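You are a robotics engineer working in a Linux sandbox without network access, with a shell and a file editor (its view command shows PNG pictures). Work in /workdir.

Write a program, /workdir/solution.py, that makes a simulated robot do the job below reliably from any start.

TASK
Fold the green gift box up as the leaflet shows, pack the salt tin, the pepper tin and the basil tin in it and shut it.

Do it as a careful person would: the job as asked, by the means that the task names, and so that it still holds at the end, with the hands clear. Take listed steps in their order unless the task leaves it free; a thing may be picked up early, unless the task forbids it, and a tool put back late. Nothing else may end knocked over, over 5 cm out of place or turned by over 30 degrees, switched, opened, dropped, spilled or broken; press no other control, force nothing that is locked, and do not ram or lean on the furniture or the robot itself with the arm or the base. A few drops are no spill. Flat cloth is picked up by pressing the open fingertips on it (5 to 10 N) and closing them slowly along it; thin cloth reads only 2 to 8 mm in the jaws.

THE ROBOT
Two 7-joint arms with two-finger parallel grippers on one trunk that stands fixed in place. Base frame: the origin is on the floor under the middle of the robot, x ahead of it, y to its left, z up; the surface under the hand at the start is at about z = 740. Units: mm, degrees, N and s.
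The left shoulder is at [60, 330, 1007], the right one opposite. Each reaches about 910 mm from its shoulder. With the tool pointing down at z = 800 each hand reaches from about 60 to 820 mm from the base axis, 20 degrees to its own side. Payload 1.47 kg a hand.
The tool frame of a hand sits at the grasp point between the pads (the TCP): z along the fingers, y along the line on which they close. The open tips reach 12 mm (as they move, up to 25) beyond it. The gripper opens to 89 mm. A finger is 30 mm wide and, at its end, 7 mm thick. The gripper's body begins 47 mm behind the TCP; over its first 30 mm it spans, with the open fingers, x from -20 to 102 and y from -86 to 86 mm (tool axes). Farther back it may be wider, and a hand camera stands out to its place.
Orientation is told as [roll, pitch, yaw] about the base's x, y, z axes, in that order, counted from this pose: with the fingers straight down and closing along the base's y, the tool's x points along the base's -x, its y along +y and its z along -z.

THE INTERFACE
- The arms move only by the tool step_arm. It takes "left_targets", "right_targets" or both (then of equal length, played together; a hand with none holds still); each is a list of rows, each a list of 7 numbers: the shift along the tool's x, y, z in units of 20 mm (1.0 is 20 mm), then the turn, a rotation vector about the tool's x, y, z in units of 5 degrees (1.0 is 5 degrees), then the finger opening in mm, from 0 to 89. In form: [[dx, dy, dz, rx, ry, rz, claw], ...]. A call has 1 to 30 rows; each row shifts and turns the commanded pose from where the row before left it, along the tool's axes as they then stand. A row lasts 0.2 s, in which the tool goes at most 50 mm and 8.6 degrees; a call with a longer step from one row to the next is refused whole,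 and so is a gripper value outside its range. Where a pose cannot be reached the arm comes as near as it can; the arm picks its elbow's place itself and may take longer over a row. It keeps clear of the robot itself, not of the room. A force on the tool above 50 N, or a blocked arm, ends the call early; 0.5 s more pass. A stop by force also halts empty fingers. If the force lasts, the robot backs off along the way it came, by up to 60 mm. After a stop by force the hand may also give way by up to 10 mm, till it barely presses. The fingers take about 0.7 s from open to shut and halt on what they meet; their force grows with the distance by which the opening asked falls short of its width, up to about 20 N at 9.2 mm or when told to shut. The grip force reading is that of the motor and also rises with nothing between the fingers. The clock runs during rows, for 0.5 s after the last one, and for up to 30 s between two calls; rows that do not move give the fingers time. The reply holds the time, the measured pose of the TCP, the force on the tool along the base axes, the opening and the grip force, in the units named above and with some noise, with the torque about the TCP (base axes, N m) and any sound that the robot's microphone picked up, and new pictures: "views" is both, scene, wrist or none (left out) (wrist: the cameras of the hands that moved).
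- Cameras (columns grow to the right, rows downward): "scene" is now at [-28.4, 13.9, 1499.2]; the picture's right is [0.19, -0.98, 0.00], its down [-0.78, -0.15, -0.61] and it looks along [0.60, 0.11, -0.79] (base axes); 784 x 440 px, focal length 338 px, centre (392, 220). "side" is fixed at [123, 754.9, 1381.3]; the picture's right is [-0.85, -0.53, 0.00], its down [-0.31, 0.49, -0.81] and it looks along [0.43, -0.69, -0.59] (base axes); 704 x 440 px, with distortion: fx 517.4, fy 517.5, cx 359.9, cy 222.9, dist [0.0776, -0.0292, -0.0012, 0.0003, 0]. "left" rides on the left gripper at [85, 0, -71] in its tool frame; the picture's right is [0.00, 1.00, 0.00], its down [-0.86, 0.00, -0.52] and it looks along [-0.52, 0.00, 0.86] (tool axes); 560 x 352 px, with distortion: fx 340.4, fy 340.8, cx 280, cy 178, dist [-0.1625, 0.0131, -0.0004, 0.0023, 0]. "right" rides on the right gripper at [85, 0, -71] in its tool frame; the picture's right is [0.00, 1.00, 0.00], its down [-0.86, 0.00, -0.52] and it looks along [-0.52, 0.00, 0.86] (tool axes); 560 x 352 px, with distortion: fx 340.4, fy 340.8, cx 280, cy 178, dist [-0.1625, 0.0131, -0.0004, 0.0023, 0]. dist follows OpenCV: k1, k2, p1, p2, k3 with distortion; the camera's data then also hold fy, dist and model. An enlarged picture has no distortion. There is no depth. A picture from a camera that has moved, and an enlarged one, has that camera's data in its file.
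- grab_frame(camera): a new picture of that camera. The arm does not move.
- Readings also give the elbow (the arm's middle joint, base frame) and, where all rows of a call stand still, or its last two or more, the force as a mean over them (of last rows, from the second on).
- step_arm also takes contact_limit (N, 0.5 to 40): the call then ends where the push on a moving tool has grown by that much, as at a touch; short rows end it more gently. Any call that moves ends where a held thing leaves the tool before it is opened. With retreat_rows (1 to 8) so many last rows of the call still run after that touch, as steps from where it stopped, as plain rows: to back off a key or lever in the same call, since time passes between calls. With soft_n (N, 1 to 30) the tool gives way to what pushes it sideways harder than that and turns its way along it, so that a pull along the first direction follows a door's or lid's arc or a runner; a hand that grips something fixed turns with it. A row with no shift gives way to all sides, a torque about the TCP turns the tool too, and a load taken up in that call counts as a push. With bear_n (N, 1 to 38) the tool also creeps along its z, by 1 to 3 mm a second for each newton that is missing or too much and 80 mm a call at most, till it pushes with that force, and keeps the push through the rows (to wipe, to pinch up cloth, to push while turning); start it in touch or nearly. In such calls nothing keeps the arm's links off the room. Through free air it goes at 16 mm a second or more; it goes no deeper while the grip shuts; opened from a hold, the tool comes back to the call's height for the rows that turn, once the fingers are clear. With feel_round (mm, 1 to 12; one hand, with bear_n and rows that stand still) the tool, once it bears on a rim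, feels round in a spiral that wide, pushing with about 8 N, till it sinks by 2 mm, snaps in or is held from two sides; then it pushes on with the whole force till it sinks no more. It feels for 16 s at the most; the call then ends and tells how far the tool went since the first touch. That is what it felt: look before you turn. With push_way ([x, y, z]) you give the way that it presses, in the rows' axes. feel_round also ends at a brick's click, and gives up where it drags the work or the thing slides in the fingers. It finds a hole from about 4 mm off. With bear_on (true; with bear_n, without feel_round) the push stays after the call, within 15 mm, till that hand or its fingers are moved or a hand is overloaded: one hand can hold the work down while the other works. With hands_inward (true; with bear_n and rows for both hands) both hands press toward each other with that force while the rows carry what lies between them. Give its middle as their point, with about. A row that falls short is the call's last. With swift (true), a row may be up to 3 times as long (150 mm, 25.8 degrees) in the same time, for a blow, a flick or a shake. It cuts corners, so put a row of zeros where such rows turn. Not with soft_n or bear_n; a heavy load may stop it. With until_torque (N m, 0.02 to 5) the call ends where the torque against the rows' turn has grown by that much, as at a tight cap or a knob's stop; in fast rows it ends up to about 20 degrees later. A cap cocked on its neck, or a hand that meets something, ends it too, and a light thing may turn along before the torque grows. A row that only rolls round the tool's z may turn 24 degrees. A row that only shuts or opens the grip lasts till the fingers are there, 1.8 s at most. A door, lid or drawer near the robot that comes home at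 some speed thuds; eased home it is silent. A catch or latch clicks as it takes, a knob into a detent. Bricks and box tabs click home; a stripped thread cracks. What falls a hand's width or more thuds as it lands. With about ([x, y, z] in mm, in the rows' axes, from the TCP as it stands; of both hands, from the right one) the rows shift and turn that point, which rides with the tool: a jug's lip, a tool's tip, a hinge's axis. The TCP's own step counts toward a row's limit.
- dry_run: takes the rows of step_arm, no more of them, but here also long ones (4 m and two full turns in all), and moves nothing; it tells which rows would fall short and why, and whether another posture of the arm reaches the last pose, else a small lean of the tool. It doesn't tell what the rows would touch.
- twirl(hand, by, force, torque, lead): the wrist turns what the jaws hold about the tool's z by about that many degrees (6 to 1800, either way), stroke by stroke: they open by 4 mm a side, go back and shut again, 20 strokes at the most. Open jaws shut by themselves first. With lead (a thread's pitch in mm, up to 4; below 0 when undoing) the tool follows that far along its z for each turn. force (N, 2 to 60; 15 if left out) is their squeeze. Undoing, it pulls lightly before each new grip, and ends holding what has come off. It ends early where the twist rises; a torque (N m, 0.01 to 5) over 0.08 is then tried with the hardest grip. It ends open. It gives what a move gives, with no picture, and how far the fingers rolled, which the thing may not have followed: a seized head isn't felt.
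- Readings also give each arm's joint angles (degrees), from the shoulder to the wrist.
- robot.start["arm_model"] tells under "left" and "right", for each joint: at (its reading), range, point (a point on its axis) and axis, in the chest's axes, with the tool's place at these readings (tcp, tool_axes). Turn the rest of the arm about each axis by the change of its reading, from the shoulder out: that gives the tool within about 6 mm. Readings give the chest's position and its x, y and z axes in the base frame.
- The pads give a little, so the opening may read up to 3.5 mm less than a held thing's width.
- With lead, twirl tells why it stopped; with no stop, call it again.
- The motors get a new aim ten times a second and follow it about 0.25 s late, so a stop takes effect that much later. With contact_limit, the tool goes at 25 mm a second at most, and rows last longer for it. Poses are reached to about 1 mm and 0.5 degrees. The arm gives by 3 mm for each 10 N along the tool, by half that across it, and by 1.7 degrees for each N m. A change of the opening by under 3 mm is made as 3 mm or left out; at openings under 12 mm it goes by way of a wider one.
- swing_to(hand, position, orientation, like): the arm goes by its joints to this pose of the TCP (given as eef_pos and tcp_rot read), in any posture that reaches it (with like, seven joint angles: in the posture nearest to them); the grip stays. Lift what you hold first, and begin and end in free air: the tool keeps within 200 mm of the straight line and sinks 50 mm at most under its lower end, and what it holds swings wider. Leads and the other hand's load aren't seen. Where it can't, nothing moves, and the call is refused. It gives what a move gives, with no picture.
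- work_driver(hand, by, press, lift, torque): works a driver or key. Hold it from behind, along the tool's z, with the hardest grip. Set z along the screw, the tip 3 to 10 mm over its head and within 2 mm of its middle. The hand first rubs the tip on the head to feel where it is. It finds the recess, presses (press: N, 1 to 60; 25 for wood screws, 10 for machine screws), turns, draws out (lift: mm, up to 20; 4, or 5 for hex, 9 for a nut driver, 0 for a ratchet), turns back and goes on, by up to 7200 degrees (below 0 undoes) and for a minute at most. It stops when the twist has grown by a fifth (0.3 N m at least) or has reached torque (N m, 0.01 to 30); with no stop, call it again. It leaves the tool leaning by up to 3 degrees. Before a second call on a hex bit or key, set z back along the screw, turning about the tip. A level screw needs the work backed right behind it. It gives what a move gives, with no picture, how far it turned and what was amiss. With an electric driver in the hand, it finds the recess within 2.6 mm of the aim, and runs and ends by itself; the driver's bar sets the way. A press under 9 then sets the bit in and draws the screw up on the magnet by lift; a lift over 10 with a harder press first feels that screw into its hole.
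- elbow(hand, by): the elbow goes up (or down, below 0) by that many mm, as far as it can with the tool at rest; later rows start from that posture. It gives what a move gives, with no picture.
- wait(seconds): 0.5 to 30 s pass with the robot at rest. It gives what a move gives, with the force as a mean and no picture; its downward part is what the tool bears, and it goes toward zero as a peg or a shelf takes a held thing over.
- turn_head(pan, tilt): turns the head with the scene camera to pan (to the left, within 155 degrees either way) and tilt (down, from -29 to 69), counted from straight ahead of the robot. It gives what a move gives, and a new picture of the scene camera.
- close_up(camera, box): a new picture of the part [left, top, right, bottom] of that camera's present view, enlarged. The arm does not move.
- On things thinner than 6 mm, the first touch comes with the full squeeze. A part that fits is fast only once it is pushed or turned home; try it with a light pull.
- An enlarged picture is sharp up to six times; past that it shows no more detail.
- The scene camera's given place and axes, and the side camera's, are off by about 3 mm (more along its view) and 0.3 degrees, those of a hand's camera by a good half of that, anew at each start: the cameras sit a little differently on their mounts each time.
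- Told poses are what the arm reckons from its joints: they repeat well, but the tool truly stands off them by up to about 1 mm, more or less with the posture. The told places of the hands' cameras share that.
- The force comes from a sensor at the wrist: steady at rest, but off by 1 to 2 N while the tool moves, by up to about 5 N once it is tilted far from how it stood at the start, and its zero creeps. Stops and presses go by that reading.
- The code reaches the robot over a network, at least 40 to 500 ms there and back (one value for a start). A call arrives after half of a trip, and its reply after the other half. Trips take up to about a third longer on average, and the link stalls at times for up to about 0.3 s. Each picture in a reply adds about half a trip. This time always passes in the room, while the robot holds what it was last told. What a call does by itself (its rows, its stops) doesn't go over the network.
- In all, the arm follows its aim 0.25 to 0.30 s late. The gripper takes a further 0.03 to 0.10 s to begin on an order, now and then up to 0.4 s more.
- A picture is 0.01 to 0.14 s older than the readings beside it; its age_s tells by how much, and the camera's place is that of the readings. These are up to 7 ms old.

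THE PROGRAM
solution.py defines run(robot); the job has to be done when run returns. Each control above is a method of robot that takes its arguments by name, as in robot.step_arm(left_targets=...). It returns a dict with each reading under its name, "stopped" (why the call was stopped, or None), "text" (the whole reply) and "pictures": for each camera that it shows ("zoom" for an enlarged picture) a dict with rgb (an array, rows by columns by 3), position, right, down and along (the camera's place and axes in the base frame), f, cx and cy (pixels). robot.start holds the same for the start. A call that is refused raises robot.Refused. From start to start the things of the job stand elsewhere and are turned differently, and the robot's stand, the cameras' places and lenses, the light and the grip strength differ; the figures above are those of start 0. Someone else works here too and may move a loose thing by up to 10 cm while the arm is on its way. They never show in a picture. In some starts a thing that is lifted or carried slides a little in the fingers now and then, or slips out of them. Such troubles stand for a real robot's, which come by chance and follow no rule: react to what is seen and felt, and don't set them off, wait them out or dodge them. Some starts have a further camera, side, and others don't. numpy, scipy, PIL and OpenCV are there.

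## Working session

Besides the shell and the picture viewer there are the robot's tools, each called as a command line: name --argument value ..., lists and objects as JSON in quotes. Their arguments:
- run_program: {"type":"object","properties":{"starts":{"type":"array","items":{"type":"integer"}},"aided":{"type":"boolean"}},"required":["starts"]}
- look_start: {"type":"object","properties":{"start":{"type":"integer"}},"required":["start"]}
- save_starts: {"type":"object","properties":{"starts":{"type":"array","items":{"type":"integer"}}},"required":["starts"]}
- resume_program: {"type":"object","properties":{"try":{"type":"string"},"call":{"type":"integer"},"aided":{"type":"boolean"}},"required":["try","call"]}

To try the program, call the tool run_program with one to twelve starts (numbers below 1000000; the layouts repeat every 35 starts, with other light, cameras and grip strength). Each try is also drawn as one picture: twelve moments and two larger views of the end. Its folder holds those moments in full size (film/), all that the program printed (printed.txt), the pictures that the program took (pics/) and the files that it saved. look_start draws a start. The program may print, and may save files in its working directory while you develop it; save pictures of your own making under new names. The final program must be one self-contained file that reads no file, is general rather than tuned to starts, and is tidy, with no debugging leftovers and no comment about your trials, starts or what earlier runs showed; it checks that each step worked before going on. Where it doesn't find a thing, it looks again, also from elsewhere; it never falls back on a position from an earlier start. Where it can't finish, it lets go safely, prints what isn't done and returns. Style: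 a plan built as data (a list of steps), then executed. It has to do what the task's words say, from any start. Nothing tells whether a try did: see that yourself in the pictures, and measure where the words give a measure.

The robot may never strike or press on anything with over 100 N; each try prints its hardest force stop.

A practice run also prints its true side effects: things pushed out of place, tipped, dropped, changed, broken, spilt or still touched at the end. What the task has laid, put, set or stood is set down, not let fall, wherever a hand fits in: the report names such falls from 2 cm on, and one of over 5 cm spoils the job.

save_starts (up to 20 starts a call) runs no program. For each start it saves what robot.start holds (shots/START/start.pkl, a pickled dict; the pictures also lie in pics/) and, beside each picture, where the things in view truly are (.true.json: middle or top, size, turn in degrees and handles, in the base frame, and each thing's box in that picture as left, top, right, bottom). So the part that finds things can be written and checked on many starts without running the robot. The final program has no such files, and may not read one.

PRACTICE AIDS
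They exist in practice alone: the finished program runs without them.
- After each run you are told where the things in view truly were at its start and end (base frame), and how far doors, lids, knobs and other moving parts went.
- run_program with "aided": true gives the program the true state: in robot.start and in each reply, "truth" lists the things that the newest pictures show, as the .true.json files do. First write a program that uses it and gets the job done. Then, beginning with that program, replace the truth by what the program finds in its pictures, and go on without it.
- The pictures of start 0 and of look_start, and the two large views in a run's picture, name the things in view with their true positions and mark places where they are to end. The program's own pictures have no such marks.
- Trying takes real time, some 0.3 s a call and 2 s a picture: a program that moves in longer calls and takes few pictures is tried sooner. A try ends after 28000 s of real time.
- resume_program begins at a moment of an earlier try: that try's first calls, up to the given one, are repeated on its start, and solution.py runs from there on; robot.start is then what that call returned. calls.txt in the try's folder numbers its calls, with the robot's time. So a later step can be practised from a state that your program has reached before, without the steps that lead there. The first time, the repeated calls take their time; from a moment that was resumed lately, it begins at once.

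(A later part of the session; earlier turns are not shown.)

```bash
cd /workdir; cat src/b_sight.py
```

```text
# ---------------------------------------------------------------- sight

def ramp(values, low, high):
    return np.clip((values - low) / (high - low), 0, 1)


class View:
    """A picture with its camera, its colours balanced so that the table is white."""

    def __init__(self, picture, shift=(0, 0, 0), turn=np.eye(3)):
        self.position = np.array(picture["position"], float) + shift
        self.axes = turn @ np.c_[picture["right"], picture["down"], picture["along"]]
        self.focal = vec(picture["f"], picture.get("fy", picture["f"]))
        self.centre = vec(picture["cx"], picture["cy"])
        self.bend = picture.get("dist", (0, 0))[:2]
        rgb = cv2.GaussianBlur(picture["rgb"].astype(np.float32), (0, 0), 0.8) + 4
        pixels = rgb[::4, ::4].reshape(-1, 3)
        low, high = np.percentile(pixels[:, 2], (70, 90))
        pixels = pixels[(pixels[:, 2] >= low) & (pixels[:, 2] <= high)]
        self.rgb = rgb / np.median(pixels, 0)
        self.size = rgb.shape[1::-1]

    def project(self, points):
        local = (points - self.position) @ self.axes
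        flat = local[..., :2] / np.maximum(local[..., 2:], 1)
        r2 = np.minimum((flat ** 2).sum(-1, keepdims=True), 2)
        return flat * (1 + self.bend[0] * r2 + self.bend[1] * r2 ** 2) * self.focal + self.centre

    def from_above(self, image, xs, ys, z=TABLE_Z):
        """The image laid on a level plane: rows follow xs and columns ys."""
        grid = np.stack(np.meshgrid(xs, ys, [z], indexing="ij"), -1)[:, :, 0]
        return cv2.remap(image, (self.project(grid) - 0.5).astype(np.float32), None, cv2.INTER_LINEAR)

    def polygon(self, points):
        return np.round((self.project(points) - 0.5) * 16).astype(np.int32)

    def green(self):
        r, g, b = cv2.split(self.rgb)
        return ramp(1 - r / g, 0.07, 0.22) * ramp(b / g, 0.2, 0.35) * (1 - ramp(b / g, 0.97, 1.05))

    def brown(self):
        r, g, b = cv2.split(self.rgb)
        return ramp(1 - b / r, 0.12, 0.28) * ramp(r / g, 0.9, 1.05)

    def dark(self):
        return 1 - ramp(self.rgb.max(2), 0.2, 0.35)

    def tin_colour(self, tin):
        r, g, b = cv2.split(self.rgb)
        if tin == "salt":
            return ramp(b / np.maximum(r / 1.1, g), 1.12, 1.35) * ramp(b / r, 1.15, 1.4) * ramp(b, 0.15, 0.25)
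        if tin == "pepper":
            return ramp(r / np.maximum(g, b), 1.2, 1.6) * ramp(b / g, 0.68, 0.85) * ramp(r, 0.1, 0.18)
        return ramp(g / b, 1.35, 1.8) * ramp(r / g, 0.95, 1.05) * ramp(g, 0.12, 0.2)


def climb(score, values, moves, rounds, passes=4):
    """Coordinate search. A move is a direction in the values; a round is (step, reach in steps)."""
    values = np.array(values, float)
    best = score(values)
    for step, reach in rounds:
        for _ in range(passes):
            before = best
            for move in moves:
                start = values
                for k in (*range(-reach, 0), *range(1, reach + 1)):
                    tried = start + move * step * k
                    result = score(tried)
                    if result > best:
                        best, values = result, tried
            if best == before:
                break
    return values, best


class BoxMatch:
    """Scores a drawing of the box against the green faces and brown cut edges in a picture."""

    def __init__(self, view, ignored=()):
        self.view = view
        green, brown, dark = view.green(), view.brown(), view.dark()
        self.green = green
        face = np.maximum(2 * green - 1, np.maximum(brown, dark) - 1).astype(np.float32)
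        for outline in ignored:
            cv2.fillPoly(face, [view.polygon(outline)], 0, shift=4)
        self.face = cv2.GaussianBlur(face, (0, 0), 1.5)
        self.edge = (self.face + 6 * cv2.GaussianBlur(brown, (0, 0), 1.5) - 0.5).astype(np.float32)

    def draw(self, place, angles):
        view, canvas, layers = self.view, np.zeros(self.green.shape, np.uint8), []
        for name, (turn, shift) in panel_frames(place, angles).items():
            corners = PANELS[name].outline @ turn.T + shift
            depth = np.inf if name == "floor" else norm(corners.mean(0) - view.position)
            layers.append((depth, name, corners, turn[:, 2]))
        for _, name, corners, normal in sorted(layers, key=lambda layer: -layer[0]):
            sight = view.position - corners
            half = normal * np.copysign(CARD / 2, sight[0] @ normal)
            near, far = view.polygon(np.array([corners + half, corners - half]))
            facing = (np.cross(np.roll(corners, -1, 0) - corners, normal) * sight).sum(1) > 0
            cv2.fillPoly(canvas, [near], 1, shift=4)
            for i in np.flatnonzero(facing):
                j = (i + 1) % len(near)
                cv2.fillConvexPoly(canvas, np.array([near[i], near[j], far[j], far[i]]),
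                                   2 if CUT[name][i] else 1, shift=4)
        return canvas

    def score(self, place, angles):
        canvas = self.draw(place, angles)
        return float(np.vdot(self.face, canvas == 1) + np.vdot(self.edge, canvas == 2))

    def agreement(self, place, angles):
        """How much greener the picture is just inside the drawing's outline than just outside it."""
        body = (self.draw(place, angles) > 0).astype(np.uint8)
        size = np.sqrt(body.sum())
        depth = (cv2.distanceTransform(body, cv2.DIST_L2, 3) - cv2.distanceTransform(1 - body, cv2.DIST_L2, 3))
        inside, outside = ((sign * depth > 0.015 * size) & (sign * depth < 0.06 * size) for sign in (1, -1))
        if size < 40 or not outside.any():
            return 0.0
        return float(self.green[inside].mean() - self.green[outside].mean())


def fit_box(match, place, angles, free):
    """Refines the box's place, and the angles named in free within their (low, high) limits."""
    names = list(free)
    low, high = np.array([free[name] for name in names]).reshape(-1, 2).T

    def score(values):
        if (values[3:] < low).any() or (values[3:] > high).any():
            return -np.inf
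        return match.score(Place(*values[:3]), {**angles, **dict(zip(names, values[3:]))})

    unit = np.eye(3 + len(names))
    slides, folds = [unit[0], unit[1], unit[2] * 0.5], list(unit[3:] * 1.5)
    chained = [folds[i] - folds[names.index(PANELS[name].parent)] for i, name in enumerate(names)
               if PANELS[name].parent in names and PANELS[name].axis[0]]
    values = [*place, *np.clip([angles[name] for name in names], low, high)]
    values, _ = climb(score, values, slides, ((4, 3), (1.5, 2)))
    values, _ = climb(score, values, folds + chained, ((2, 60),), passes=2)
    values, _ = climb(score, values, slides + folds + chained, ((1.5, 3), (0.6, 2), (0.25, 1)))
    return Place(*values[:3]), {**angles, **dict(zip(names, values[3:]))}


def search_box(view, table, angles):
    """Finds the box's outline anywhere on the table, at any yaw."""
    xs, ys = np.arange(-150, 1250, 5.0), np.arange(-900, 900, 5.0)
    seen = view.from_above(2 * view.green() - 1, xs, ys).astype(np.float32)
    seen[xs > table.front + 600] = 0
    best, middle = (-np.inf, None), vec(table.front + 200, 0, TABLE_Z)
    for yaw in range(-180, 180, 4):
        pattern = np.zeros((141, 141), np.float32)
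        for name, (turn, shift) in panel_frames(Place(*middle[:2], yaw), angles).items():
            rays = PANELS[name].outline @ turn.T + shift - view.position
            shadow = view.position + rays * (TABLE_Z - view.position[2]) / rays[:, 2:] - middle
            cv2.fillPoly(pattern, [np.round(shadow[:, 1::-1] / 5 + 70).astype(np.int32)], 1)
        _, score, _, (column, row) = cv2.minMaxLoc(cv2.matchTemplate(seen, pattern, cv2.TM_CCORR))
        if score > best[0]:
            best = score, Place(xs[row + 70], ys[column + 70], yaw)
    return best[1]


class Table(namedtuple("Table", "front left right")):
    """The table's edges, and the places on it where the box is worked on."""

    @property
    def work(self):
        return Place(490, (self.left + self.right) / 4, 0)

    @property
    def flat(self):
        """Where the flat lid stays well short of the leaflet."""
        return self.work._replace(x=min(self.work.x, self.front + 150))

    @property
    def edge(self):
        """Where the front wall juts out, so that a finger gets under it."""
        return self.work._replace(x=self.front + 81)


def find_table(view):
    """The front and side edges of the white table, which stands square to the robot."""
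    xs, ys = np.arange(200, 700, 1.0), np.arange(-620, 620, 2.0)
    blue = np.log(view.from_above(view.rgb[..., 2].copy(), xs, ys) + 0.02)
    blue = np.ma.masked_where(view.from_above(view.green(), xs, ys) > 0.3, blue)
    along = np.ma.median(blue[:, abs(ys) < 270], 1).filled(0)
    rise = int(np.argmax((along[16:] - along[:-16])[:280])) + 8
    top = np.median(along[rise + 25:rise + 45])
    front = xs[rise + 25 - np.argmax(along[rise + 25::-1] < top - 0.1)]
    across = np.ma.median(blue[(xs > front + 15) & (xs < front + 200)], 0).filled(0)
    fall, middles = across[:-8] - across[8:], ys[4:-4]
    left = middles[np.argmax(np.where(middles > 200, fall, -9))]
    right = middles[np.argmin(np.where(middles < -200, fall, 9))]
    return Table(front, left, right)


def find_drawings(view, table):
    """The outlines of the leaflet's green drawings, where the head sees them on the table's plane."""
    xs, ys = table.front + np.arange(450, 900, 2.0), np.arange(-450, 450, 2.0)
    green = cv2.dilate(np.uint8(view.from_above(view.green(), xs, ys) > 0.3), np.ones((3, 3)))
    contours, _ = cv2.findContours(green, cv2.RETR_EXTERNAL, cv2.CHAIN_APPROX_SIMPLE)
    return [np.array([(xs[row], ys[column], TABLE_Z) for column, row in contour[:, 0]]) for contour in contours]


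def spot_tin(view, tin, region, floor=0.0):
    """Roughly where a tin's colour is strongest within a region (x0, x1, y0, y1), or None."""
    xs, ys = np.arange(region[0], region[1], 2.0), np.arange(region[2], region[3], 2.0)
    seen = view.from_above(view.tin_colour(tin), xs, ys, TABLE_Z + floor + TIN_SIZE[2] / 2)
    weight = cv2.GaussianBlur(seen, (0, 0), 12, borderType=cv2.BORDER_CONSTANT)
    row, column = np.unravel_index(np.argmax(weight), weight.shape)
    return Place(xs[row], ys[column], 0) if weight[row, column] > 0.02 else None


def fit_tin(view, tin, near):
    """The place of a tin that lies flat near a spot, found by its coloured rim and sides, or None."""
    colour = view.tin_colour(tin).astype(np.float32)
    evidence = colour - np.float32(0.25) * (view.rgb.min(2) > 0.45)
    label = TIN_CORNERS[[1, 3, 7, 5]] * (0.8, 0.88, 1)

    def drawing(values):
        place, canvas = Place(*values), np.zeros(colour.shape, np.uint8)
        cv2.fillConvexPoly(canvas, cv2.convexHull(view.polygon(place.points(TIN_CORNERS))), 1, shift=4)
        cv2.fillConvexPoly(canvas, view.polygon(place.points(label)), 2, shift=4)
        return canvas

    def score(values):
        canvas = drawing(values)
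        return float(np.vdot(evidence, canvas == 1) + 0.3 * np.vdot(colour, canvas == 2))

    def on_top(image, reach):
        offsets = np.arange(-reach, reach + 1.0)
        return view.from_above(image, near.x + offsets, near.y + offsets, TABLE_Z + TIN_SIZE[2])

    def slid(yaw):
        pattern = on_top(np.float32(drawing((near.x, near.y, yaw)) == 1), 65)
        _, best, _, (column, row) = cv2.minMaxLoc(cv2.matchTemplate(on_top(evidence, 100), pattern, cv2.TM_CCORR))
        return best, (near.x + row - 35, near.y + column - 35, yaw)

    values, _ = climb(score, max(map(slid, range(0, 180, 5)))[1], np.diag([1, 1, 2.0]), ((1.5, 2), (0.5, 2)))
    rim = drawing(values) == 1
    return Place(*values) if rim.any() and colour[rim].mean() > 0.3 else None
```

```bash
cd /workdir; cat src/c_arms.py src/d_job.py
```

```text
# ---------------------------------------------------------------- arms

ONE_CARD, DOUBLE_WALL, ONE_TIN = (1.2, 6), (6, 14), (35, 45)


class Pose(namedtuple("Pose", "point axes gap")):
    """A place of the TCP, the tool's axes and the finger opening."""

    def moved(self, offset):
        return self._replace(point=self.point + offset)

    def backed(self, distance):
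        return self.moved(-self.axes[:, 2] * distance)

    def opened(self, gap):
        return self._replace(gap=gap)


def tip_pose(tip, axes, gap=0):
    """The pose that has the middle between the fingertips at a point."""
    return Pose(tip - axes[:, 2] * tip_reach(gap), axes, gap)


def from_shoulder(hand, point):
    return vec(point[0] - 60, point[1] + SIGN[hand] * 330, 0)


def table_pose(hand, point, axes, gap):
    """Fingers with their lowest corner at a point's height, leant in where it is far to reach."""
    outward = from_shoulder(hand, point)
    axes = turn_about(np.cross(outward, Z), np.clip((norm(outward) - 680) / 6, 0, 14)) @ axes
    return tip_pose(point + Z * (abs(axes[2, :2]) @ (16, gap / 2 + 6.5)), axes, gap)


class Arms:
    """Moves the hands through poses given in the base frame."""

    REST_JOINTS = [-75.0, 45.0, 85.0, 130.0, -45.0, 65.0, -90.0]

    def __init__(self, robot):
        self.robot = robot
        self.reading = dict(robot.start)
        self.clicks = 0
        self.opening = dict.fromkeys(HANDS, 30)
        self.aim = {hand: self.measured(hand, min(self.gap(hand), 89)) for hand in HANDS}

    def call(self, control, **arguments):
        try:
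            reply = getattr(self.robot, control)(**arguments)
        except self.robot.Refused as refusal:
            raise Trouble(f"{control} was refused: {refusal}") from None
        self.reading.update(reply)
        self.clicks += reply["text"].count("click")
        return reply

    def gap(self, hand):
        return max(float(self.reading[f"{hand}_finger_gap"]), 0.0)

    def force(self, hand):
        return vec(*self.reading[f"{hand}_wrist_force"])

    def measured(self, hand, gap):
        """Where the hand is, less what the arm gives under its load."""
        axes = from_rpy(*self.reading[f"{hand}_tcp_rot"])
        give = axes @ (axes.T @ self.force(hand) * (0.15, 0.15, 0.3))
        return Pose(vec(*self.reading[f"{hand}_eef_pos"]) - give, axes, gap)

    def path(self, hand, poses, step=40):
        """The poses with rows of at most step mm and 8 degrees between them."""
        rows, last = [], self.aim[hand]
        for pose in poses:
            shift = pose.point - last.point
            turn = Rotation.from_matrix(last.axes.T @ pose.axes).as_rotvec()
            count = max(1, int(np.ceil(max(norm(shift) / step, np.degrees(norm(turn)) / 8))))
            rows += [Pose(last.point + shift * t, last.axes @ Rotation.from_rotvec(turn * t).as_matrix(), pose.gap)
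                     for t in np.arange(1, count + 1) / count]
            last = pose
        return rows

    def targets(self, hand, poses):
        rows, last = [], self.aim[hand]
        for pose in poses:
            shift = last.axes.T @ (pose.point - last.point)
            turn = Rotation.from_matrix(last.axes.T @ pose.axes).as_rotvec(degrees=True)
            rows.append([float(value) for value in (*shift / 20, *turn / 5, np.clip(pose.gap, 0, 89))])
            last = pose
        return rows

    def play(self, poses, step=40, loose=False, **options):
        """Moves hands together, each through its list of poses; tells whether a touch ended it.

        A call that falls a little short of a row is taken up again, a few times at most.
        """
        for _ in range(6):
            paths = {hand: self.path(hand, way, step) for hand, way in poses.items()}
            length = max(map(len, paths.values()))
            paths = {hand: path + path[-1:] * (length - len(path)) for hand, path in paths.items()}
            rows = {f"{hand}_targets": self.targets(hand, path[:30]) for hand, path in paths.items()}
            reply = self.call("step_arm", **rows, **options)
            stop = reply["stopped"] or ""
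            short = re.search(r"\(row (\d+):.*short by ([\d.]+) mm and ([\d.]+)", reply["text"])
            ended = re.search(r"row (\d+)", stop) or short
            done = int(ended[1]) if ended else min(length, 30)
            for hand, path in paths.items():
                last = path[done - 1]
                self.aim[hand] = self.measured(hand, last.gap) if ended or "bear_n" in options else last
            if "as much as was asked" in stop:
                return True
            if stop and "held thing" not in stop:
                raise Trouble(stop)
            if done == length and not stop:
                if not short or max(float(short[2]), float(short[3])) < 8:
                    return False
                break
            poses = {hand: path[done - bool(stop):] for hand, path in paths.items()}
        if not loose:
            raise Trouble("a pose is out of reach")
        return False

    def move(self, hand, *poses, **options):
        return self.play({hand: poses}, **options)

    def shift(self, hand, offset, **options):
        return self.move(hand, self.aim[hand].moved(offset), **options)

    def grip(self, hand, gap):
        self.move(hand, *[self.aim[hand].opened(gap)] * 3)

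    def check_hold(self, hand, thickness):
        if not thickness[0] <= self.gap(hand) <= thickness[1]:
            raise Trouble(f"the {hand} hand has no proper hold")

    def slide_on(self, hand, pose, thickness=ONE_CARD):
        """Slides the open fingers over something as far as a pose, and shuts them on it."""
        self.opening[hand] = self.aim[hand].gap
        if self.move(hand, pose.opened(self.opening[hand]), step=20, contact_limit=6):
            raise Trouble(f"the {hand} hand met something on its way")
        self.grip(hand, pose.gap)
        self.wait(0.5)
        self.check_hold(hand, thickness)

    def take(self, hand, pose, gap, run_in, height, thickness=ONE_CARD):
        self.approach(hand, pose.backed(run_in).opened(gap), height)
        self.slide_on(hand, pose, thickness)

    def release(self, hand, gap, run_out):
        self.grip(hand, gap)
        self.move(hand, self.aim[hand].backed(run_out), loose=True)

    def touch_down(self, hand, pose, limit):
        """Lowers the hand to a little below a pose, slowly at the end; tells whether it touched."""
        return self.move(hand, *[pose.moved(Z * height) for height in span(8, -7, 1.7)], contact_limit=limit)

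    def hold_down(self, hand, pose, force, height):
        self.approach(hand, pose.moved(Z * 15), height)
        if not self.touch_down(hand, pose, 3):
            raise Trouble(f"the {hand} hand found nothing to hold down")
        self.press(hand, force, bear_on=True)

    def bend(self, hand, pose_at, start, top, end, dwell=8):
        """Takes a flap along its arc to top, lets the crease set, and follows it as it springs back."""
        try:
            self.move(hand, *map(pose_at, span(start, top, 8)), step=12)
            self.wait(dwell)
        finally:
            reached = min(span(end, top, 2), key=lambda angle: norm(pose_at(angle).point - self.aim[hand].point))
            self.move(hand, *map(pose_at, span(reached, end, 10)), step=15)

    def press(self, hand, force, gap=0, rows=2, **options):
        down = (self.aim[hand].axes.T @ -Z).tolist()
        self.move(hand, *[self.aim[hand].opened(gap)] * rows, bear_n=force, push_way=down, **options)

    def wait(self, seconds):
        self.call("wait", seconds=seconds)

    def lift(self, hand, height):
        rise = TABLE_Z + height - self.aim[hand].point[2]
        if rise > 1:
            self.shift(hand, Z * rise, loose=True)

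    def approach(self, hand, pose, height):
        """Goes to a pose from above, travelling at least height over the table."""
        self.lift(hand, height)
        if pose.point[2] < TABLE_Z + height:
            self.move(hand, pose.moved(Z * (TABLE_Z + height - pose.point[2])), loose=True)
        self.move(hand, pose)

    def set_elbow(self, hand, height):
        rise = TABLE_Z + height - self.reading[f"{hand}_elbow"][2]
        if abs(rise) > 20:
            self.call("elbow", hand=hand, by=float(rise))

    def reaches(self, hand, *poses):
        reply = self.call("dry_run", **{f"{hand}_targets": self.targets(hand, poses)})
        return "fall short" not in reply["text"]

    def rest(self, *hands):
        """Takes the hands up and out of the head's view, each arm in its home posture."""
        for hand in hands:
            pose = Pose(vec(440, -SIGN[hand] * 340, TABLE_Z + 280), from_rpy(0, 0, -SIGN[hand] * 50),
                        self.aim[hand].gap)
            if norm(pose.point - self.aim[hand].point) > 1:
                self.lift(hand, 280)
                self.move(hand, pose, loose=True)
                for _ in range(3):
                    with contextlib.suppress(Trouble):
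                        self.call("swing_to", hand=hand, position=pose.point.tolist(),
                                  orientation=to_rpy(pose.axes), like=self.REST_JOINTS)
                        self.aim[hand] = pose
                        break


Stance = namedtuple("Stance", "origin axes")


def rolled(place, hand, angle, pivot):
    """The box rolled about a line that runs along v, pivot mm out on a hand's side."""
    turn = turn_about(place.axes @ Y, SIGN[hand] * angle)
    point = place.points((SIGN[hand] * pivot, 0, 0))
    return Stance(point + turn @ (place.origin - point), turn @ place.axes)


class Side:
    """The box frame as one hand uses it, mirrored so that u grows toward that hand's side."""

    def __init__(self, hand, box):
        self.origin, self.axes = box.origin, box.axes * (SIGN[hand], 1, 1)

    def way(self, u, v, z):
        return self.axes @ vec(u, v, z)

    def tool(self, along, camera_side):
        return tool_axes(self.axes @ along, self.axes @ camera_side)

    def lean(self, turn=0, out=0, back=0):
        """Fingers down with the camera toward the robot, turned inward, then leant out and back."""
        along = -vec(tan(out), tan(back), 1)
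        axis = np.cross(-Z, along) / norm(along)
        tilt = turn_about(axis, np.degrees(np.arcsin(norm(axis)))) if norm(axis) > 1e-6 else np.eye(3)
        return self.tool(along, tilt @ vec(-sin(turn), -cos(turn), 0))

    def pose(self, tip, axes, gap=0, facing=None):
        """The fingertips' middle at tip, or their corner that stands out toward facing."""
        point = self.origin + self.axes @ np.asarray(tip, float)
        if facing is not None:
            corner = np.clip(8 * axes.T @ self.way(*facing), -1, 1)
            point = point - axes @ (corner * (15.5, gap / 2 + 6, 0))
        return tip_pose(point, axes, gap)


# ---------------------------------------------------------------- what is known of the job

def angle_limits(name):
    return (-45, 100) if name == "lid" else (-10, 115)


class Job:
    """The arms, and the state of the table, the box and the tins as last seen."""

    def __init__(self, robot):
        self.arms = Arms(robot)
        self.head = None
        self.head_error = np.zeros(3), np.eye(3)
        self.calibrated = False
        self.drawings = []
        self.table = self.place = None
        self.angles = dict.fromkeys(PANELS, 0.0)
        self.loose = set()
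        self.overbend = {}
        self.latched = set()
        self.tins = {}
        self.packed = []

    def side(self, hand):
        return Side(hand, self.place)

    def head_view(self, points):
        """An enlarged picture from the head that takes in the points."""
        pixels = self.head.project(np.asarray(points, float))
        low, high = np.maximum(pixels.min(0), 0), np.minimum(pixels.max(0), self.head.size)
        reply = self.arms.call("close_up", camera="scene", box=[int(edge) for edge in (*low, *high)])
        return View(reply["pictures"]["zoom"], *self.head_error)

    def hand_view(self, hand):
        self.arms.wait(0.5)
        return View(self.arms.call("grab_frame", camera=hand)["pictures"][hand])

    def table_view(self):
        front, left, right = self.table
        return self.head_view([(x, y, TABLE_Z) for x in (front - 70, front + 560) for y in (left + 30, right - 30)])

    def box_view(self, place):
        frames = panel_frames(place, self.angles)
        corners = np.vstack([PANELS[name].outline @ turn.T + shift for name, (turn, shift) in frames.items()])
        return self.head_view(np.vstack([corners + (50, 50, 40), corners - (50, 50, 0)]))

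    def other_views(self):
        """Pictures of the table from the hands' cameras, for what the head does not see."""
        for x, y, hand in itertools.product((330, 560), (60, 300), HANDS):
            self.arms.move(hand, Pose(vec(x, -SIGN[hand] * y, TABLE_Z + 300), from_rpy(0, 0, -SIGN[hand] * 10), 89))
            view = self.hand_view(hand)
            self.arms.rest(hand)
            yield view

    def sightings(self):
        """Views of the box, each with a rough place: where it was, then wherever it turns up."""
        if self.place:
            yield self.box_view(self.place), self.place
        for _ in range(2):
            place = search_box(self.table_view(), self.table, self.angles)
            yield self.box_view(place), place
        for view in self.other_views():
            yield view, search_box(view, self.table, self.angles)

    def look(self, moved=()):
        """Measures the box's place and the creases just moved; other loose ones may have crept."""
        self.loose |= set(moved)
        free = {name: angle_limits(name) if name in moved else (angle - 12, angle + 12)
                for name, angle in self.angles.items() if name in self.loose}
        for view, rough in self.sightings():
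            match = BoxMatch(view, self.drawings)
            place, angles = fit_box(match, rough, self.angles, free)
            if match.agreement(place, angles) > 0.6 and apart(place, rough) < 40:
                self.place, self.angles = place, angles
                return
        raise Trouble("the box is not seen as expected")

    def find_tins(self, tins):
        """Finds tins on the table; those that are hidden are sought with the hands' cameras."""
        region = (self.table.front - 10, self.table.front + 520, self.table.right - 10, self.table.left + 10)
        view = self.table_view()
        for tin in tins:
            place = spot_tin(view, tin, region)
            if place:
                around = place.points(TIN_CORNERS * (4, 2.3, 1))
                place = fit_tin(self.head_view(around), tin, place)
            self.tins[tin] = place or self.seek_tin(tin, region)

    def seek_tin(self, tin, region):
        for view in self.other_views():
            place = spot_tin(view, tin, region)
            place = place and fit_tin(view, tin, place)
            if place:
                return place
        raise Trouble(f"the {tin} tin is nowhere on the table")

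    def top_angle(self, name, first, goal):
        """How far to bend a crease: a set angle at first, then more by what it fell short."""
        if name in self.overbend and self.angles[name] > 0.7 * goal:
            first = self.overbend[name] + (goal - self.angles[name]) / 0.6
        self.overbend[name] = min(first, 168)
        return self.overbend[name]


def survey(job):
    arms = job.arms
    arms.rest(*HANDS)
    job.head = View(arms.call("turn_head", pan=0, tilt=54)["pictures"]["scene"])
    job.table = find_table(job.head_view([(x, y, TABLE_Z) for x in (210, 840) for y in (-550, 550)]))
    job.look()
    job.find_tins(TINS)


def calibrate(job):
    """Takes the head camera's mounting error out.

    Each hand's camera sees the flat blank from two opposite sides, which cancels its own
    error; the head camera is then shifted and turned till it agrees with their mean.
    """
    arms, seen = job.arms, []
    for hand in HANDS:
        for yaws in ((0,), (90, 180)):
            for yaw in yaws:
                axes = from_rpy(0, 0, -SIGN[hand] * yaw)
                arms.move(hand, Pose(job.place.points((0, 25, 225)) + axes[:, 0] * 70, axes, 0), loose=True)
            seen.append(fit_box(BoxMatch(job.hand_view(hand)), job.place, job.angles, {})[0])
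        arms.rest(hand)
    job.look()
    true = Place(*np.mean(seen, 0))
    if np.ptp(seen, axis=0).max() > 16 or apart(true, job.place) > 22:
        raise Trouble("the cameras disagree about the blank")
    turn = turn_about(Z, true.yaw - job.place.yaw)
    shift = true.origin + turn @ (job.head.position - job.place.origin) - job.head.position
    error = true.origin - job.place.origin
    job.table = Table(*(job.table + error[[0, 1, 1]]))
    job.head_error, job.place, job.calibrated = (shift, turn), true, True
    behind = [(job.table.front + x, y, TABLE_Z) for x in (450, 900) for y in (-450, 450)]
    job.drawings = find_drawings(job.head_view(behind), job.table)
```

```bash
cd /workdir; cat src/e_table.py src/h_plan.py
```

```text
# ---------------------------------------------------------------- moving tins

TIN_OPENING = 60


def nearer_hand(place):
    return LEFT if place.y > 0 else RIGHT


def tin_grip(hand, place, pitch=0):
    """The grip across a tin on the table, the hand pitched toward its camera's side."""
    yaw = wrap(place.yaw + SIGN[hand] * 60, 180) - SIGN[hand] * 60
    return table_pose(hand, place.points(Z * 2.5), from_rpy(0, -pitch, yaw), 40).opened(28)


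def pick_tin(job, hand, tin, pitch=0):
    """Finds a tin anew with the hand's camera from close above it, and lifts it."""
    arms = job.arms
    for _ in range(3):
        expected = job.tins[tin]
        arms.approach(hand, tin_grip(hand, expected, pitch).backed(100).opened(TIN_OPENING), 200)
        view = job.hand_view(hand)
        place = spot_tin(view, tin, (expected.x - 130, expected.x + 130, expected.y - 130, expected.y + 130))
        job.tins[tin] = place = place and fit_tin(view, tin, place)
        if not place:
            raise Trouble(f"the {tin} tin is not where it was")
        if apart(place, expected) < 20:
            break
    arms.take(hand, tin_grip(hand, place, pitch), TIN_OPENING, 30, 0, ONE_TIN)
    arms.shift(hand, Z * 35, step=15)
    arms.check_hold(hand, ONE_TIN)


def set_down(arms, hand, pose, gap):
    """Lowers a held tin till it touches, and lets go of it."""
    arms.move(hand, pose.moved(Z * 20).opened(arms.aim[hand].gap), step=20)
    arms.check_hold(hand, ONE_TIN)
    arms.touch_down(hand, arms.aim[hand].moved(-Z * 20), 3.5)
    arms.grip(hand, gap)
    arms.shift(hand, Z * 25, step=12)


def clearance(tin, points):
    outside = np.maximum(abs(tin.local(points)[:, :2]) - TIN_SIZE[:2] / 2, 0)
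    return np.linalg.norm(outside, axis=1).min()


def free_spot(job, hand, tin, busy):
    """The nearest spot in easy reach that is clear of the busy points and of the other tins."""
    front, left, right = job.table
    others = [job.tins[other] for other in TINS if other != tin and other not in job.packed]
    spots = [Place(x, y, 0) for x in span(front + 55, front + 410, 15) for y in span(right + 40, left - 40, 10)]
    for margin in (28, 14):
        for spot in sorted(spots, key=lambda spot: apart(spot, job.tins[tin])):
            if (nearer_hand(spot) == hand and 305 < norm(from_shoulder(hand, spot)) < 690
                    and all(apart(spot, other) > 95 for other in others) and clearance(spot, busy) > margin):
                return spot
    raise Trouble(f"there is no room for the {tin} tin")


def park_tin(job, tin, busy):
    hand = nearer_hand(job.tins[tin])
    goal = free_spot(job, hand, tin, busy)
    pick_tin(job, hand, tin)
    job.arms.move(hand, tin_grip(hand, goal).moved(Z * 35), step=25)
    set_down(job.arms, hand, tin_grip(hand, goal), TIN_OPENING)
    job.tins[tin] = goal
    job.arms.lift(hand, 120)


# ---------------------------------------------------------------- moving the flat blank

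NOTCH = vec(134.5, 55, 0)


def turning_place(table, yaw):
    rim = Place(0, 0, yaw).points(BLANK_RIM)
    return Place(min(570, table.front + 200, table.front + 440 - rim[:, 0].max()), table.work.y - 60 * sin(yaw), yaw)


def cage_poses(hand, places, diagonal, slack):
    """Shut fingers in a notch between an ear and a side wall, going and turning with the blank."""
    toward = vec(1, diagonal, 0)
    toward *= -SIGN[hand] * np.sign(places[0].axes[1] @ (toward * NOTCH))
    turn = -SIGN[hand] * (places[-1].yaw - places[0].yaw)
    yaw = -SIGN[hand] * np.clip(65, -10 - min(turn, 0), 135 - max(turn, 0))
    axes = places[0].axes.T @ from_rpy(0, 0, yaw)
    spot = toward * (NOTCH + abs(axes[:, :2]) @ (16, 6.3) + slack)
    return [table_pose(hand, place.points(spot), place.axes @ axes, 0) for place in places]


def next_leg(table, start, goal):
    """The diagonal to cage the blank by, and the places to which that hold takes it."""
    legs = []
    for diagonal in (1, -1):
        slant = wrap(start.yaw + 24 * diagonal, 180)
        turn = np.clip(slant + wrap(-start.yaw), -70, 70) - slant
        left_over = abs(wrap(start.yaw + turn))
        way = [turning_place(table, yaw) for yaw in wrap(start.yaw) + span(0, turn, 10) if abs(yaw) > 25]
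        way = np.array([start._replace(yaw=wrap(start.yaw)), *way, *([goal] if left_over < 1 else [])])
        places = [Place(*way[0])]
        for a, b in zip(way, way[1:]):
            count = int(max(norm(b[:2] - a[:2]) / 12, abs(b[2] - a[2]) / 3)) + 2
            places += [Place(*values) for values in np.linspace(a, b, count)[1:]]
        cost = left_over + 5 * max(0, abs(slant) - 70) + abs(slant) / 100
        for hand in HANDS:
            spot = cage_poses(hand, [start], diagonal, 14)[0].point
            cost += 2 * max(0, table.front - spot[0]) + max(0, norm(from_shoulder(hand, spot)) - 720)
        legs.append((cost, diagonal, places))
    return min(legs)[1:]


def busy_points(job):
    """Points of the table that the blank will sweep or the hands will need while folding."""
    table, place = job.table, job.place
    points = [table.work.points([(u, v, 0) for u in span(-232, 232, 25) for v in span(-230, 55, 25)]),
              table.flat.points(BLANK_RIM)]
    for _ in range(3):
        diagonal, places = next_leg(table, place, table.flat)
        for step in places[::2]:
            points += [step.points(BLANK_RIM), step.points([(153 * u, 73 * u * diagonal, 0) for u in (-1, 1)])]
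        place = places[-1]
    return np.vstack(points)


def tins_in_the_way(job):
    busy = busy_points(job)
    return [tin for tin in TINS if clearance(job.tins[tin], busy) < 6]


def make_room(job):
    busy = busy_points(job)
    for tin in tins_in_the_way(job):
        park_tin(job, tin, busy)


def room_made(job):
    job.look()
    job.find_tins(TINS)
    return not tins_in_the_way(job)


def shift_blank(job, goal):
    """Cages the blank between two fingertips and slides it a leg of the way to its goal."""
    arms, slack = job.arms, 8 if job.calibrated else 14
    diagonal, places = next_leg(job.table, job.place, getattr(job.table, goal))
    ways = {hand: [cage_poses(hand, places, diagonal, (u, slack, 0))[0] for u in (slack, 2)]
            + cage_poses(hand, places, diagonal, 2) for hand in HANDS}
    arms.play({hand: [way[0].moved(Z * 90), way[0].moved(Z * 30)] for hand, way in ways.items()}, loose=True)
    for hand, way in ways.items():
        if arms.touch_down(hand, way[0], 2):
            height = arms.aim[hand].point[2] - way[0].point[2]
            if height > 8:
                raise Trouble(f"the {hand} hand met something beside the blank")
            ways[hand] = [pose.moved(Z * (height - 0.8)) for pose in way]
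    arms.play(ways, loose=True)
    arms.play({hand: [arms.aim[hand].moved(Z * 80)] for hand in HANDS}, loose=True)
    job.place = places[-1]


def blank_placed(job, goal):
    job.look()
    return apart(job.place, getattr(job.table, goal)) < (10 if job.calibrated else 25) and abs(wrap(job.place.yaw)) < 4


# ---------------------------------------------------------------- the plan

Step = namedtuple("Step", "name action check arguments", defaults=[()])
TRIES = 4


def stands(ranges):
    """A check that looks whether each named crease stands within its (low, high) angles."""
    def check(job, *_):
        job.look(ranges)
        return all(low <= job.angles[name] <= high for name, (low, high) in ranges.items())
    return check


def ears_stand(job, hand):
    return stands({f"{hand} {wall} ear": EAR_RANGE for wall in ("front", "back")})(job)


def side_creased(job, hand):
    job.look([f"{hand} {part}" for part in ("outer", "top", "inner")])
    return job.angles[f"{hand} outer"] > 35


def side_latched(job, hand):
    if hand in job.latched:
        job.look(["lid"])
    else:
        side_creased(job, hand)
    return hand in job.latched


PLAN = [
    Step("find the blank and the tins", survey, lambda job: len(job.tins) == len(TINS)),
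    Step("move tins out of the way", make_room, room_made),
    Step("turn the blank square", shift_blank, blank_placed, ("flat",)),
    Step("check the head camera against the hands'", calibrate, lambda job: job.calibrated),
    Step("pull the blank to the edge", shift_blank, blank_placed, ("edge",)),
    Step("fold the front wall up", fold_front, stands({"front": (76, 105)})),
    Step("fold the back wall up", fold_back, stands({"back": (72, 100), "lid": (-45, 45)})),
    Step("fold the left ears in", fold_ears, ears_stand, (LEFT,)),
    Step("fold the right ears in", fold_ears, ears_stand, (RIGHT,)),
    Step("fold the right side up", crease_side, side_creased, (RIGHT,)),
    Step("fold the left side up and latch it", latch_first_side, side_latched, (LEFT,)),
    Step("open the lid wide", bend_lid_back, stands({"lid": (-30, -8)}), (RIGHT,)),
    Step("latch the right side", latch_second_side, side_latched, (RIGHT,)),
    Step("fold the lid's right wing", fold_wing, stands({"right wing": (85, 110)}), (RIGHT,)),
    Step("fold the lid's left wing", fold_wing, stands({"left wing": (85, 110)}), (LEFT,)),
    Step("fold the tuck flap", fold_tuck, stands({"tuck": (50, 95), "lid": (-45, 0)}), (RIGHT,)),
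    *[Step(f"pack the {tin} tin", pack_tin, tin_packed, (tin,)) for tin in TINS],
    Step("shut the lid", shut_lid, stands({"lid": (86, 100), "tuck": (-10, 115)}), (LEFT,)),
]


def let_go(arms):
    """Sets down or lets go of whatever is held, and draws the hands back along their fingers."""
    for hand in HANDS:
        arms.aim[hand] = aim = arms.measured(hand, arms.aim[hand].gap)
        holding = arms.gap(hand) > aim.gap + ONE_CARD[0]
        if holding and arms.gap(hand) > ONE_TIN[0]:
            arms.shift(hand, Z * (TABLE_Z + 20 - aim.point[2]), contact_limit=3, loose=True)
        if holding:
            arms.grip(hand, arms.opening[hand])
    for hand in HANDS:
        if arms.aim[hand].point[2] < TABLE_Z + 260:
            arms.move(hand, arms.aim[hand].backed(85), step=15, loose=True)


def worked(job, step):
    """Takes the hands clear and checks a step; None where that cannot be seen."""
    for _ in range(2):
        try:
            job.arms.rest(*HANDS)
            return step.check(job, *step.arguments)
        except Trouble as trouble:
            print(f"Could not check '{step.name}': {trouble}")
    return None


def carry_out(job, step):
    """Does a step, and again from what is then seen, till its check holds."""
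    for _ in range(TRIES):
        try:
            step.action(job, *step.arguments)
        except Trouble as trouble:
            print(f"Trouble in '{step.name}': {trouble}")
            with contextlib.suppress(Trouble):
                let_go(job.arms)
        outcome = worked(job, step)
        if outcome is None or outcome:
            return bool(outcome)
    return False


def run(robot):
    job = Job(robot)
    for number, step in enumerate(PLAN):
        if not carry_out(job, step):
            print("Not done: " + "; ".join(left.name for left in PLAN[number:]))
            return
    print("The box is folded, packed and shut.")
```

```bash
cd /workdir; cat src/f_fold.py
```

```text
# ---------------------------------------------------------------- front wall, back wall and ears

def fold_front(job):
    """Gets a fingertip under the jutting front wall and bends it over while the floor is held."""
    arms, holder, side = job.arms, job.side(LEFT), job.side(RIGHT)

    def pose_at(angle):
        along, inward = vec(0, -cos(angle), sin(angle)), vec(0, sin(angle), cos(angle))
        if angle < 56:
            edge = vec(35, -54, CARD / 2) + along * 62.5 - inward * CARD / 2
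            return side.pose(edge + 24 * vec(0, sin(25), -cos(25)), side.lean(90, 12, -25),
                             facing=(0, cos(25), sin(25)))
        tip = vec(35, -54, CARD / 2) + along * np.interp(angle, (55, 90), (40, 50)) - inward * CARD / 2
        return side.pose(tip, side.lean(90, 12, np.interp(angle, (55, 110), (-35, -17))), facing=Y)

    start = max(0, job.angles["front"] - 20) if job.angles["front"] > 45 else 0
    arms.hold_down(LEFT, holder.pose((15, 25, CARD), holder.lean(90, 20, 25), facing=-Z), 22, 120)
    arms.approach(RIGHT, pose_at(start).moved(side.way(0, -18, -9)), 60)
    arms.move(RIGHT, pose_at(start).moved(-Z * 9), step=10)
    arms.bend(RIGHT, pose_at, start, job.top_angle("front", 155, 88), 60)
    arms.rest(RIGHT)
    arms.shift(LEFT, Z * 25, step=6)


def front_grip(side, wall=90, out=30):
    """The grip on the front wall, from above and leant out to the hand's side."""
    up = vec(0, -cos(wall), sin(wall))
    return side.pose(vec(38, -54, CARD / 2) + up * 33, side.tool(-up * cos(out) - X * sin(out), -X))


def hold_front(job, hand, goal=None, out=30):
    """Takes the front wall, sets it upright and slides the box by it to a place."""
    arms = job.arms
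    arms.take(hand, front_grip(job.side(hand), job.angles["front"], out), 40, 55, 140)
    job.place = goal or job.table.work
    arms.move(hand, front_grip(job.side(hand), 90, out).moved(Z), front_grip(job.side(hand), 90, out), step=15)
    arms.check_hold(hand, ONE_CARD)


def centre_box(job):
    """Brings the box back to its place if it has been moved."""
    if apart(job.place, job.table.work) > 25 or abs(wrap(job.place.yaw)) > 8:
        hand = nearer_hand(job.place)
        hold_front(job, hand, out=0)
        job.arms.release(hand, 30, 70)
        job.arms.rest(hand)
        job.look()


def lid_hinge(wall, pull=0):
    """Where the lid's crease is, as (v, z), with the back wall at an angle."""
    return vec(54 + 63 * cos(wall) - pull, CARD / 2 + 63 * sin(wall))


def wing_grip(side, hinge, slope, skew):
    """The grip on a flat lid wing from the side, skewed toward the lid's top; the lid rises at slope."""
    along = vec(0, cos(slope), sin(slope))
    return side.pose(vec(88, *hinge) + along * 55, side.tool(-X * cos(skew) - along * sin(skew), along))


def upright_grip(side, wall, lid, skew=30):
    return wing_grip(side, lid_hinge(wall), wall + lid, skew)


def hold_wing(job, hand):
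    job.arms.take(hand, upright_grip(job.side(hand), job.angles["back"], job.angles["lid"]), 85, 87, 230)


def lift_back(job):
    """Rolls the box so that a wing comes off the table, takes it, and draws the back wall up."""
    arms, wall, lid = job.arms, job.angles["back"], job.angles["lid"]
    most = min(28, 28 - wall / 2)
    hold_front(job, LEFT, job.table.flat, out=0)

    def side(hand, roll):
        return Side(hand, rolled(job.place, LEFT, min(roll, most), 135))

    grip = upright_grip(side(RIGHT, most), wall, lid, 0)
    arms.approach(RIGHT, grip.backed(87).opened(60), 200)
    arms.call("elbow", hand=RIGHT, by=100)
    arms.move(LEFT, *[front_grip(side(LEFT, roll), out=0) for roll in span(4, most, 4)])
    arms.check_hold(LEFT, ONE_CARD)
    arms.slide_on(RIGHT, grip)
    way = [(28 - 22 * t, vec(-54 + 171 * cos(16.4 * t), CARD / 2 + 171 * sin(16.4 * t)), 28 * t)
           for t in np.linspace(0.15, 1, 7)]
    way += [(6, vec(v, 49.6), slope) for v, slope in ((104, 31), (98, 36), (94, 44), (91, 52))]
    way += [(max(0, 18.5 - angle / 4), lid_hinge(angle, 2.5) + (0, 1), angle + 8) for angle in range(56, 93, 6)]
    way = [row for row in way if row[2] >= wall + lid]
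    arms.play({LEFT: [front_grip(side(LEFT, roll), out=0) for roll, _, _ in way],
               RIGHT: [wing_grip(side(RIGHT, roll), hinge, slope, 0) for roll, hinge, slope in way]}, step=15)
    arms.check_hold(RIGHT, ONE_CARD)
    arms.grip(RIGHT, 13)
    arms.move(RIGHT, upright_grip(job.side(RIGHT), 92, 8).opened(13))
    arms.grip(RIGHT, 0)
    arms.check_hold(RIGHT, ONE_CARD)
    arms.release(LEFT, 30, 50)
    arms.shift(LEFT, job.side(LEFT).way(200, -60, 40))
    job.angles.update(back=92, lid=8)


def fold_back(job):
    """Bends the back wall over by the lid's wing, the elbow low so that the wrist can roll that far."""
    arms = job.arms
    if job.angles["back"] < 40:
        lift_back(job)
    else:
        centre_box(job)
        hold_wing(job, RIGHT)
    side, start, lid = job.side(RIGHT), job.angles["back"], job.angles["lid"]
    arms.set_elbow(RIGHT, 410)
    arms.bend(RIGHT, lambda wall: upright_grip(side, wall, np.interp(wall, (start, 140), (lid, 4))),
              start, min(job.top_angle("back", 142, 80), 150), 90, dwell=20)
    arms.check_hold(RIGHT, ONE_CARD)
    arms.release(RIGHT, 70, 87)


def fold_ear(job, hand, wall, first_top):
    """Sweeps an ear inward with the shut fingers; the back one is reached from under the wing."""
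    arms, side, name = job.arms, job.side(hand), f"{hand} {wall} ear"
    toward, stand = (1, job.angles["back"]) if wall == "back" else (-1, 90)
    up, inward = vec(0, toward * cos(stand), sin(stand)), vec(0, -toward * sin(stand), cos(stand))

    def pose_at(angle):
        along, facing = X * cos(angle) + inward * sin(angle), inward * cos(angle) - X * sin(angle)
        u, v, _ = vec(85, toward * 54, 0) + up * 20 + along * 36 - facing * CARD / 2
        axes = (side.lean(30, np.interp(angle, (20, 50), (50, 35)), -22) if wall == "back"
                else side.lean(90, 8, np.interp(angle, (0, 90, 130), (-12, 0, 8))))
        return side.pose((u, v, 20), axes, facing=facing)

    start, aside = (-25, side.way(60, 0, 30)) if wall == "back" else (-48, 0)
    arms.approach(hand, pose_at(start).moved(aside), 170)
    arms.bend(hand, pose_at, start, job.top_angle(name, first_top, 88), 70)
    arms.shift(hand, side.way(30, 0, 0))
    arms.shift(hand, side.way(50, 0, 90))


EAR_RANGE = (78, 100)


def fold_ears(job, hand):
    hold_front(job, OTHER[hand])
    for wall, first_top in (("back", 156), ("front", 148)):
        if job.angles[f"{hand} {wall} ear"] < EAR_RANGE[0]:
            fold_ear(job, hand, wall, first_top)
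    job.arms.rest(hand)
    job.arms.release(OTHER[hand], 30, 75)


# ---------------------------------------------------------------- the double side walls

SIDE_HINGE = vec(88.3, 0, CARD / 2)


def side_finger(side, point, facing, lean, gap, back=0):
    """The upper finger's leading edge at a point, the hand leant outward and toward the robot."""
    upper, shaft = vec(-cos(lean), 0, sin(lean)), vec(sin(lean), 0, cos(lean))
    tip = point - upper * (gap / 2 + 6.5 * (upper @ facing > 0)) + shaft * 16 * sin(back) + Y * (4 + 0.7 * back)
    return side.pose(tip, side.lean(0, lean) @ turn_about(Y, -back), gap)


def lifting(side, angle):
    """Shut fingers under the far end of the whole side, which stands at an angle."""
    along, inward = vec(cos(angle), 0, sin(angle)), vec(-sin(angle), 0, cos(angle))
    end = SIDE_HINGE + along * 131 - inward * CARD / 2
    tip = end - 27 * (vec(sin(45), 0, cos(45)) if angle < 45 else along)
    return side_finger(side, tip, inward, np.interp(angle, (45, 80), (45, 60)), 0)


def curling(side, angle):
    """One finger keeps the outer wall upright while the other turns the inner wall in by angle."""
    top = np.interp(angle, (0, 80), (0, 66))
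    along, inward = vec(-sin(angle), 0, cos(angle)), vec(-cos(angle), 0, -sin(angle))
    tip = (SIDE_HINGE + Z * 63 + vec(-sin(top), 0, cos(top)) * 6.9
           + along * np.interp(angle, (90, 170), (36, 46)) - inward * CARD / 2)
    lean = min(60, 90 - angle / 2)
    gap = (89.6 - tip[0]) / cos(lean) if angle >= 60 else 70
    return side_finger(side, tip, inward, lean, gap, np.interp(angle, (10, 80), (0, 30)))


def straddling(side, u):
    """Wide open fingers about a creased side that has sprung back, the lower one at u."""
    return side_finger(side, vec(u - 62.2, 0, 100), -Z, 45, 88, 30)


def wall_grip(side, gap=0, height=22):
    return side.pose((85, 25, height), side.lean(0, 0, -30), gap)


def hold_wall(job, hand):
    job.arms.take(hand, wall_grip(job.side(hand)), 30, 75, 200, DOUBLE_WALL)


def raise_side(job, hand, held_at):
    """Stands a side up. To get under a flat one, the other hand, holding at held_at, tilts the box."""
    arms, side, holder = job.arms, job.side(hand), OTHER[hand]
    if job.angles[f"{hand} outer"] > 35:
        arms.approach(hand, straddling(side, 140).moved(side.way(40, 0, 40)), 200)
        arms.move(hand, straddling(side, 140), straddling(side, 90), curling(side, 100), step=15)
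        return
    start = min(max(15, job.angles[f"{hand} outer"] - 10), 20)
    arms.approach(hand, lifting(side, start).moved(side.way(25, 0, 8)), 140)
    arms.move(holder, *[held_at(Side(holder, rolled(job.place, holder, roll, 89))) for roll in (3, 6, 9, 11)])
    arms.move(hand, lifting(side, start), step=15)
    arms.move(holder, *[held_at(Side(holder, rolled(job.place, holder, roll, 89))) for roll in (8, 4, 0)])
    arms.move(hand, *[lifting(side, angle) for angle in span(20, 90, 5)])
    arms.move(hand, *[curling(side, angle) for angle in (0, 0, *span(0, 100, 10))], step=10)


def curl(job, hand, start, end):
    job.arms.move(hand, *[curling(job.side(hand), angle) for angle in span(start, end, 8)], step=10)


def leave_sprung(job, hand):
    side = job.side(hand)
    job.arms.move(hand, straddling(side, 90), straddling(side, 140), step=20)
    job.arms.shift(hand, side.way(50, 0, 60))


def crease_side(job, hand):
    """Creases a side's three folds, so that it stays up and can be taken again from above."""
    hold_front(job, OTHER[hand])
    raise_side(job, hand, front_grip)
    curl(job, hand, 100, 168)
    job.arms.wait(3)
    curl(job, hand, 168, 100)
    leave_sprung(job, hand)
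    job.angles.update({f"{hand} outer": 50, f"{hand} top": 50, f"{hand} inner": 45})
    job.arms.rest(hand)
    job.arms.release(OTHER[hand], 30, 75)


def press_home(job, hand):
    """Curls the inner wall in and presses the double wall down till both its tabs have clicked.

    The palm sets the tabs on the floor, a squeeze slides them to their slots, and as the fingers
    loosen again the whole push goes into them.
    """
    arms, side = job.arms, job.side(hand)
    for push in (30, 34, 37):
        wanted = arms.clicks + 2
        curl(job, hand, 100, 172)
        arms.move(hand, *[wall_grip(side, 14, 25)] * 2, step=4)
        for force, gap, rows in ((15, 14, 8), (4, 14, 3), (4, 4, 4), (push, 4, 5), (push, 14, 7)):
            arms.press(hand, force, gap, rows)
        arms.move(hand, wall_grip(side, 14), step=4)
        if arms.clicks >= wanted:
            break
        curl(job, hand, 172, 100)
    else:
        leave_sprung(job, hand)
        raise Trouble(f"the {hand} wall's tabs did not click")
    arms.release(hand, 26, 100)
    home = ["front", "back"] + [name for name in PANELS if name.startswith(hand) and "wing" not in name]
    job.angles.update(dict.fromkeys(home, 90))
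    job.loose -= set(home)
    job.latched.add(hand)


def latch_first_side(job, hand):
    """Creases a side and latches it while the other hand holds a wing.

    The back wall leans out at first, so that its ear stands up and makes the inner crease take
    most of the bend; then it is set upright, and the side closes over the ear.
    """
    arms, holder = job.arms, OTHER[hand]
    centre_box(job)
    hold_wing(job, holder)
    wall, lid = min(job.angles["back"], 76), job.angles["lid"]
    arms.move(holder, upright_grip(job.side(holder), wall, lid), step=8)
    raise_side(job, hand, lambda side: upright_grip(side, wall, lid))
    curl(job, hand, 100, 165)
    curl(job, hand, 165, 100)
    arms.move(holder, upright_grip(job.side(holder), 91, 2), step=5)
    arms.check_hold(holder, ONE_CARD)
    press_home(job, hand)
    arms.rest(hand)
    arms.release(holder, 70, 87)


def latch_second_side(job, hand):
    centre_box(job)
    hold_wall(job, OTHER[hand])
    raise_side(job, hand, wall_grip)
    press_home(job, hand)
    job.arms.rest(hand)
    job.arms.release(OTHER[hand], 26, 100)


def bend_lid_back(job, hand):
    """Bends the lid back, out of the way of the hands."""
    arms = job.arms
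    centre_box(job)
    side = job.side(hand)
    hold_wall(job, OTHER[hand])
    hold_wing(job, hand)
    top = job.top_angle("lid", -40, -16)
    arms.bend(hand, lambda lid: upright_grip(side, 90, lid), job.angles["lid"], top, -16, dwell=3)
    arms.release(hand, 60, 87)
    arms.rest(hand)
    arms.release(OTHER[hand], 26, 100)
```

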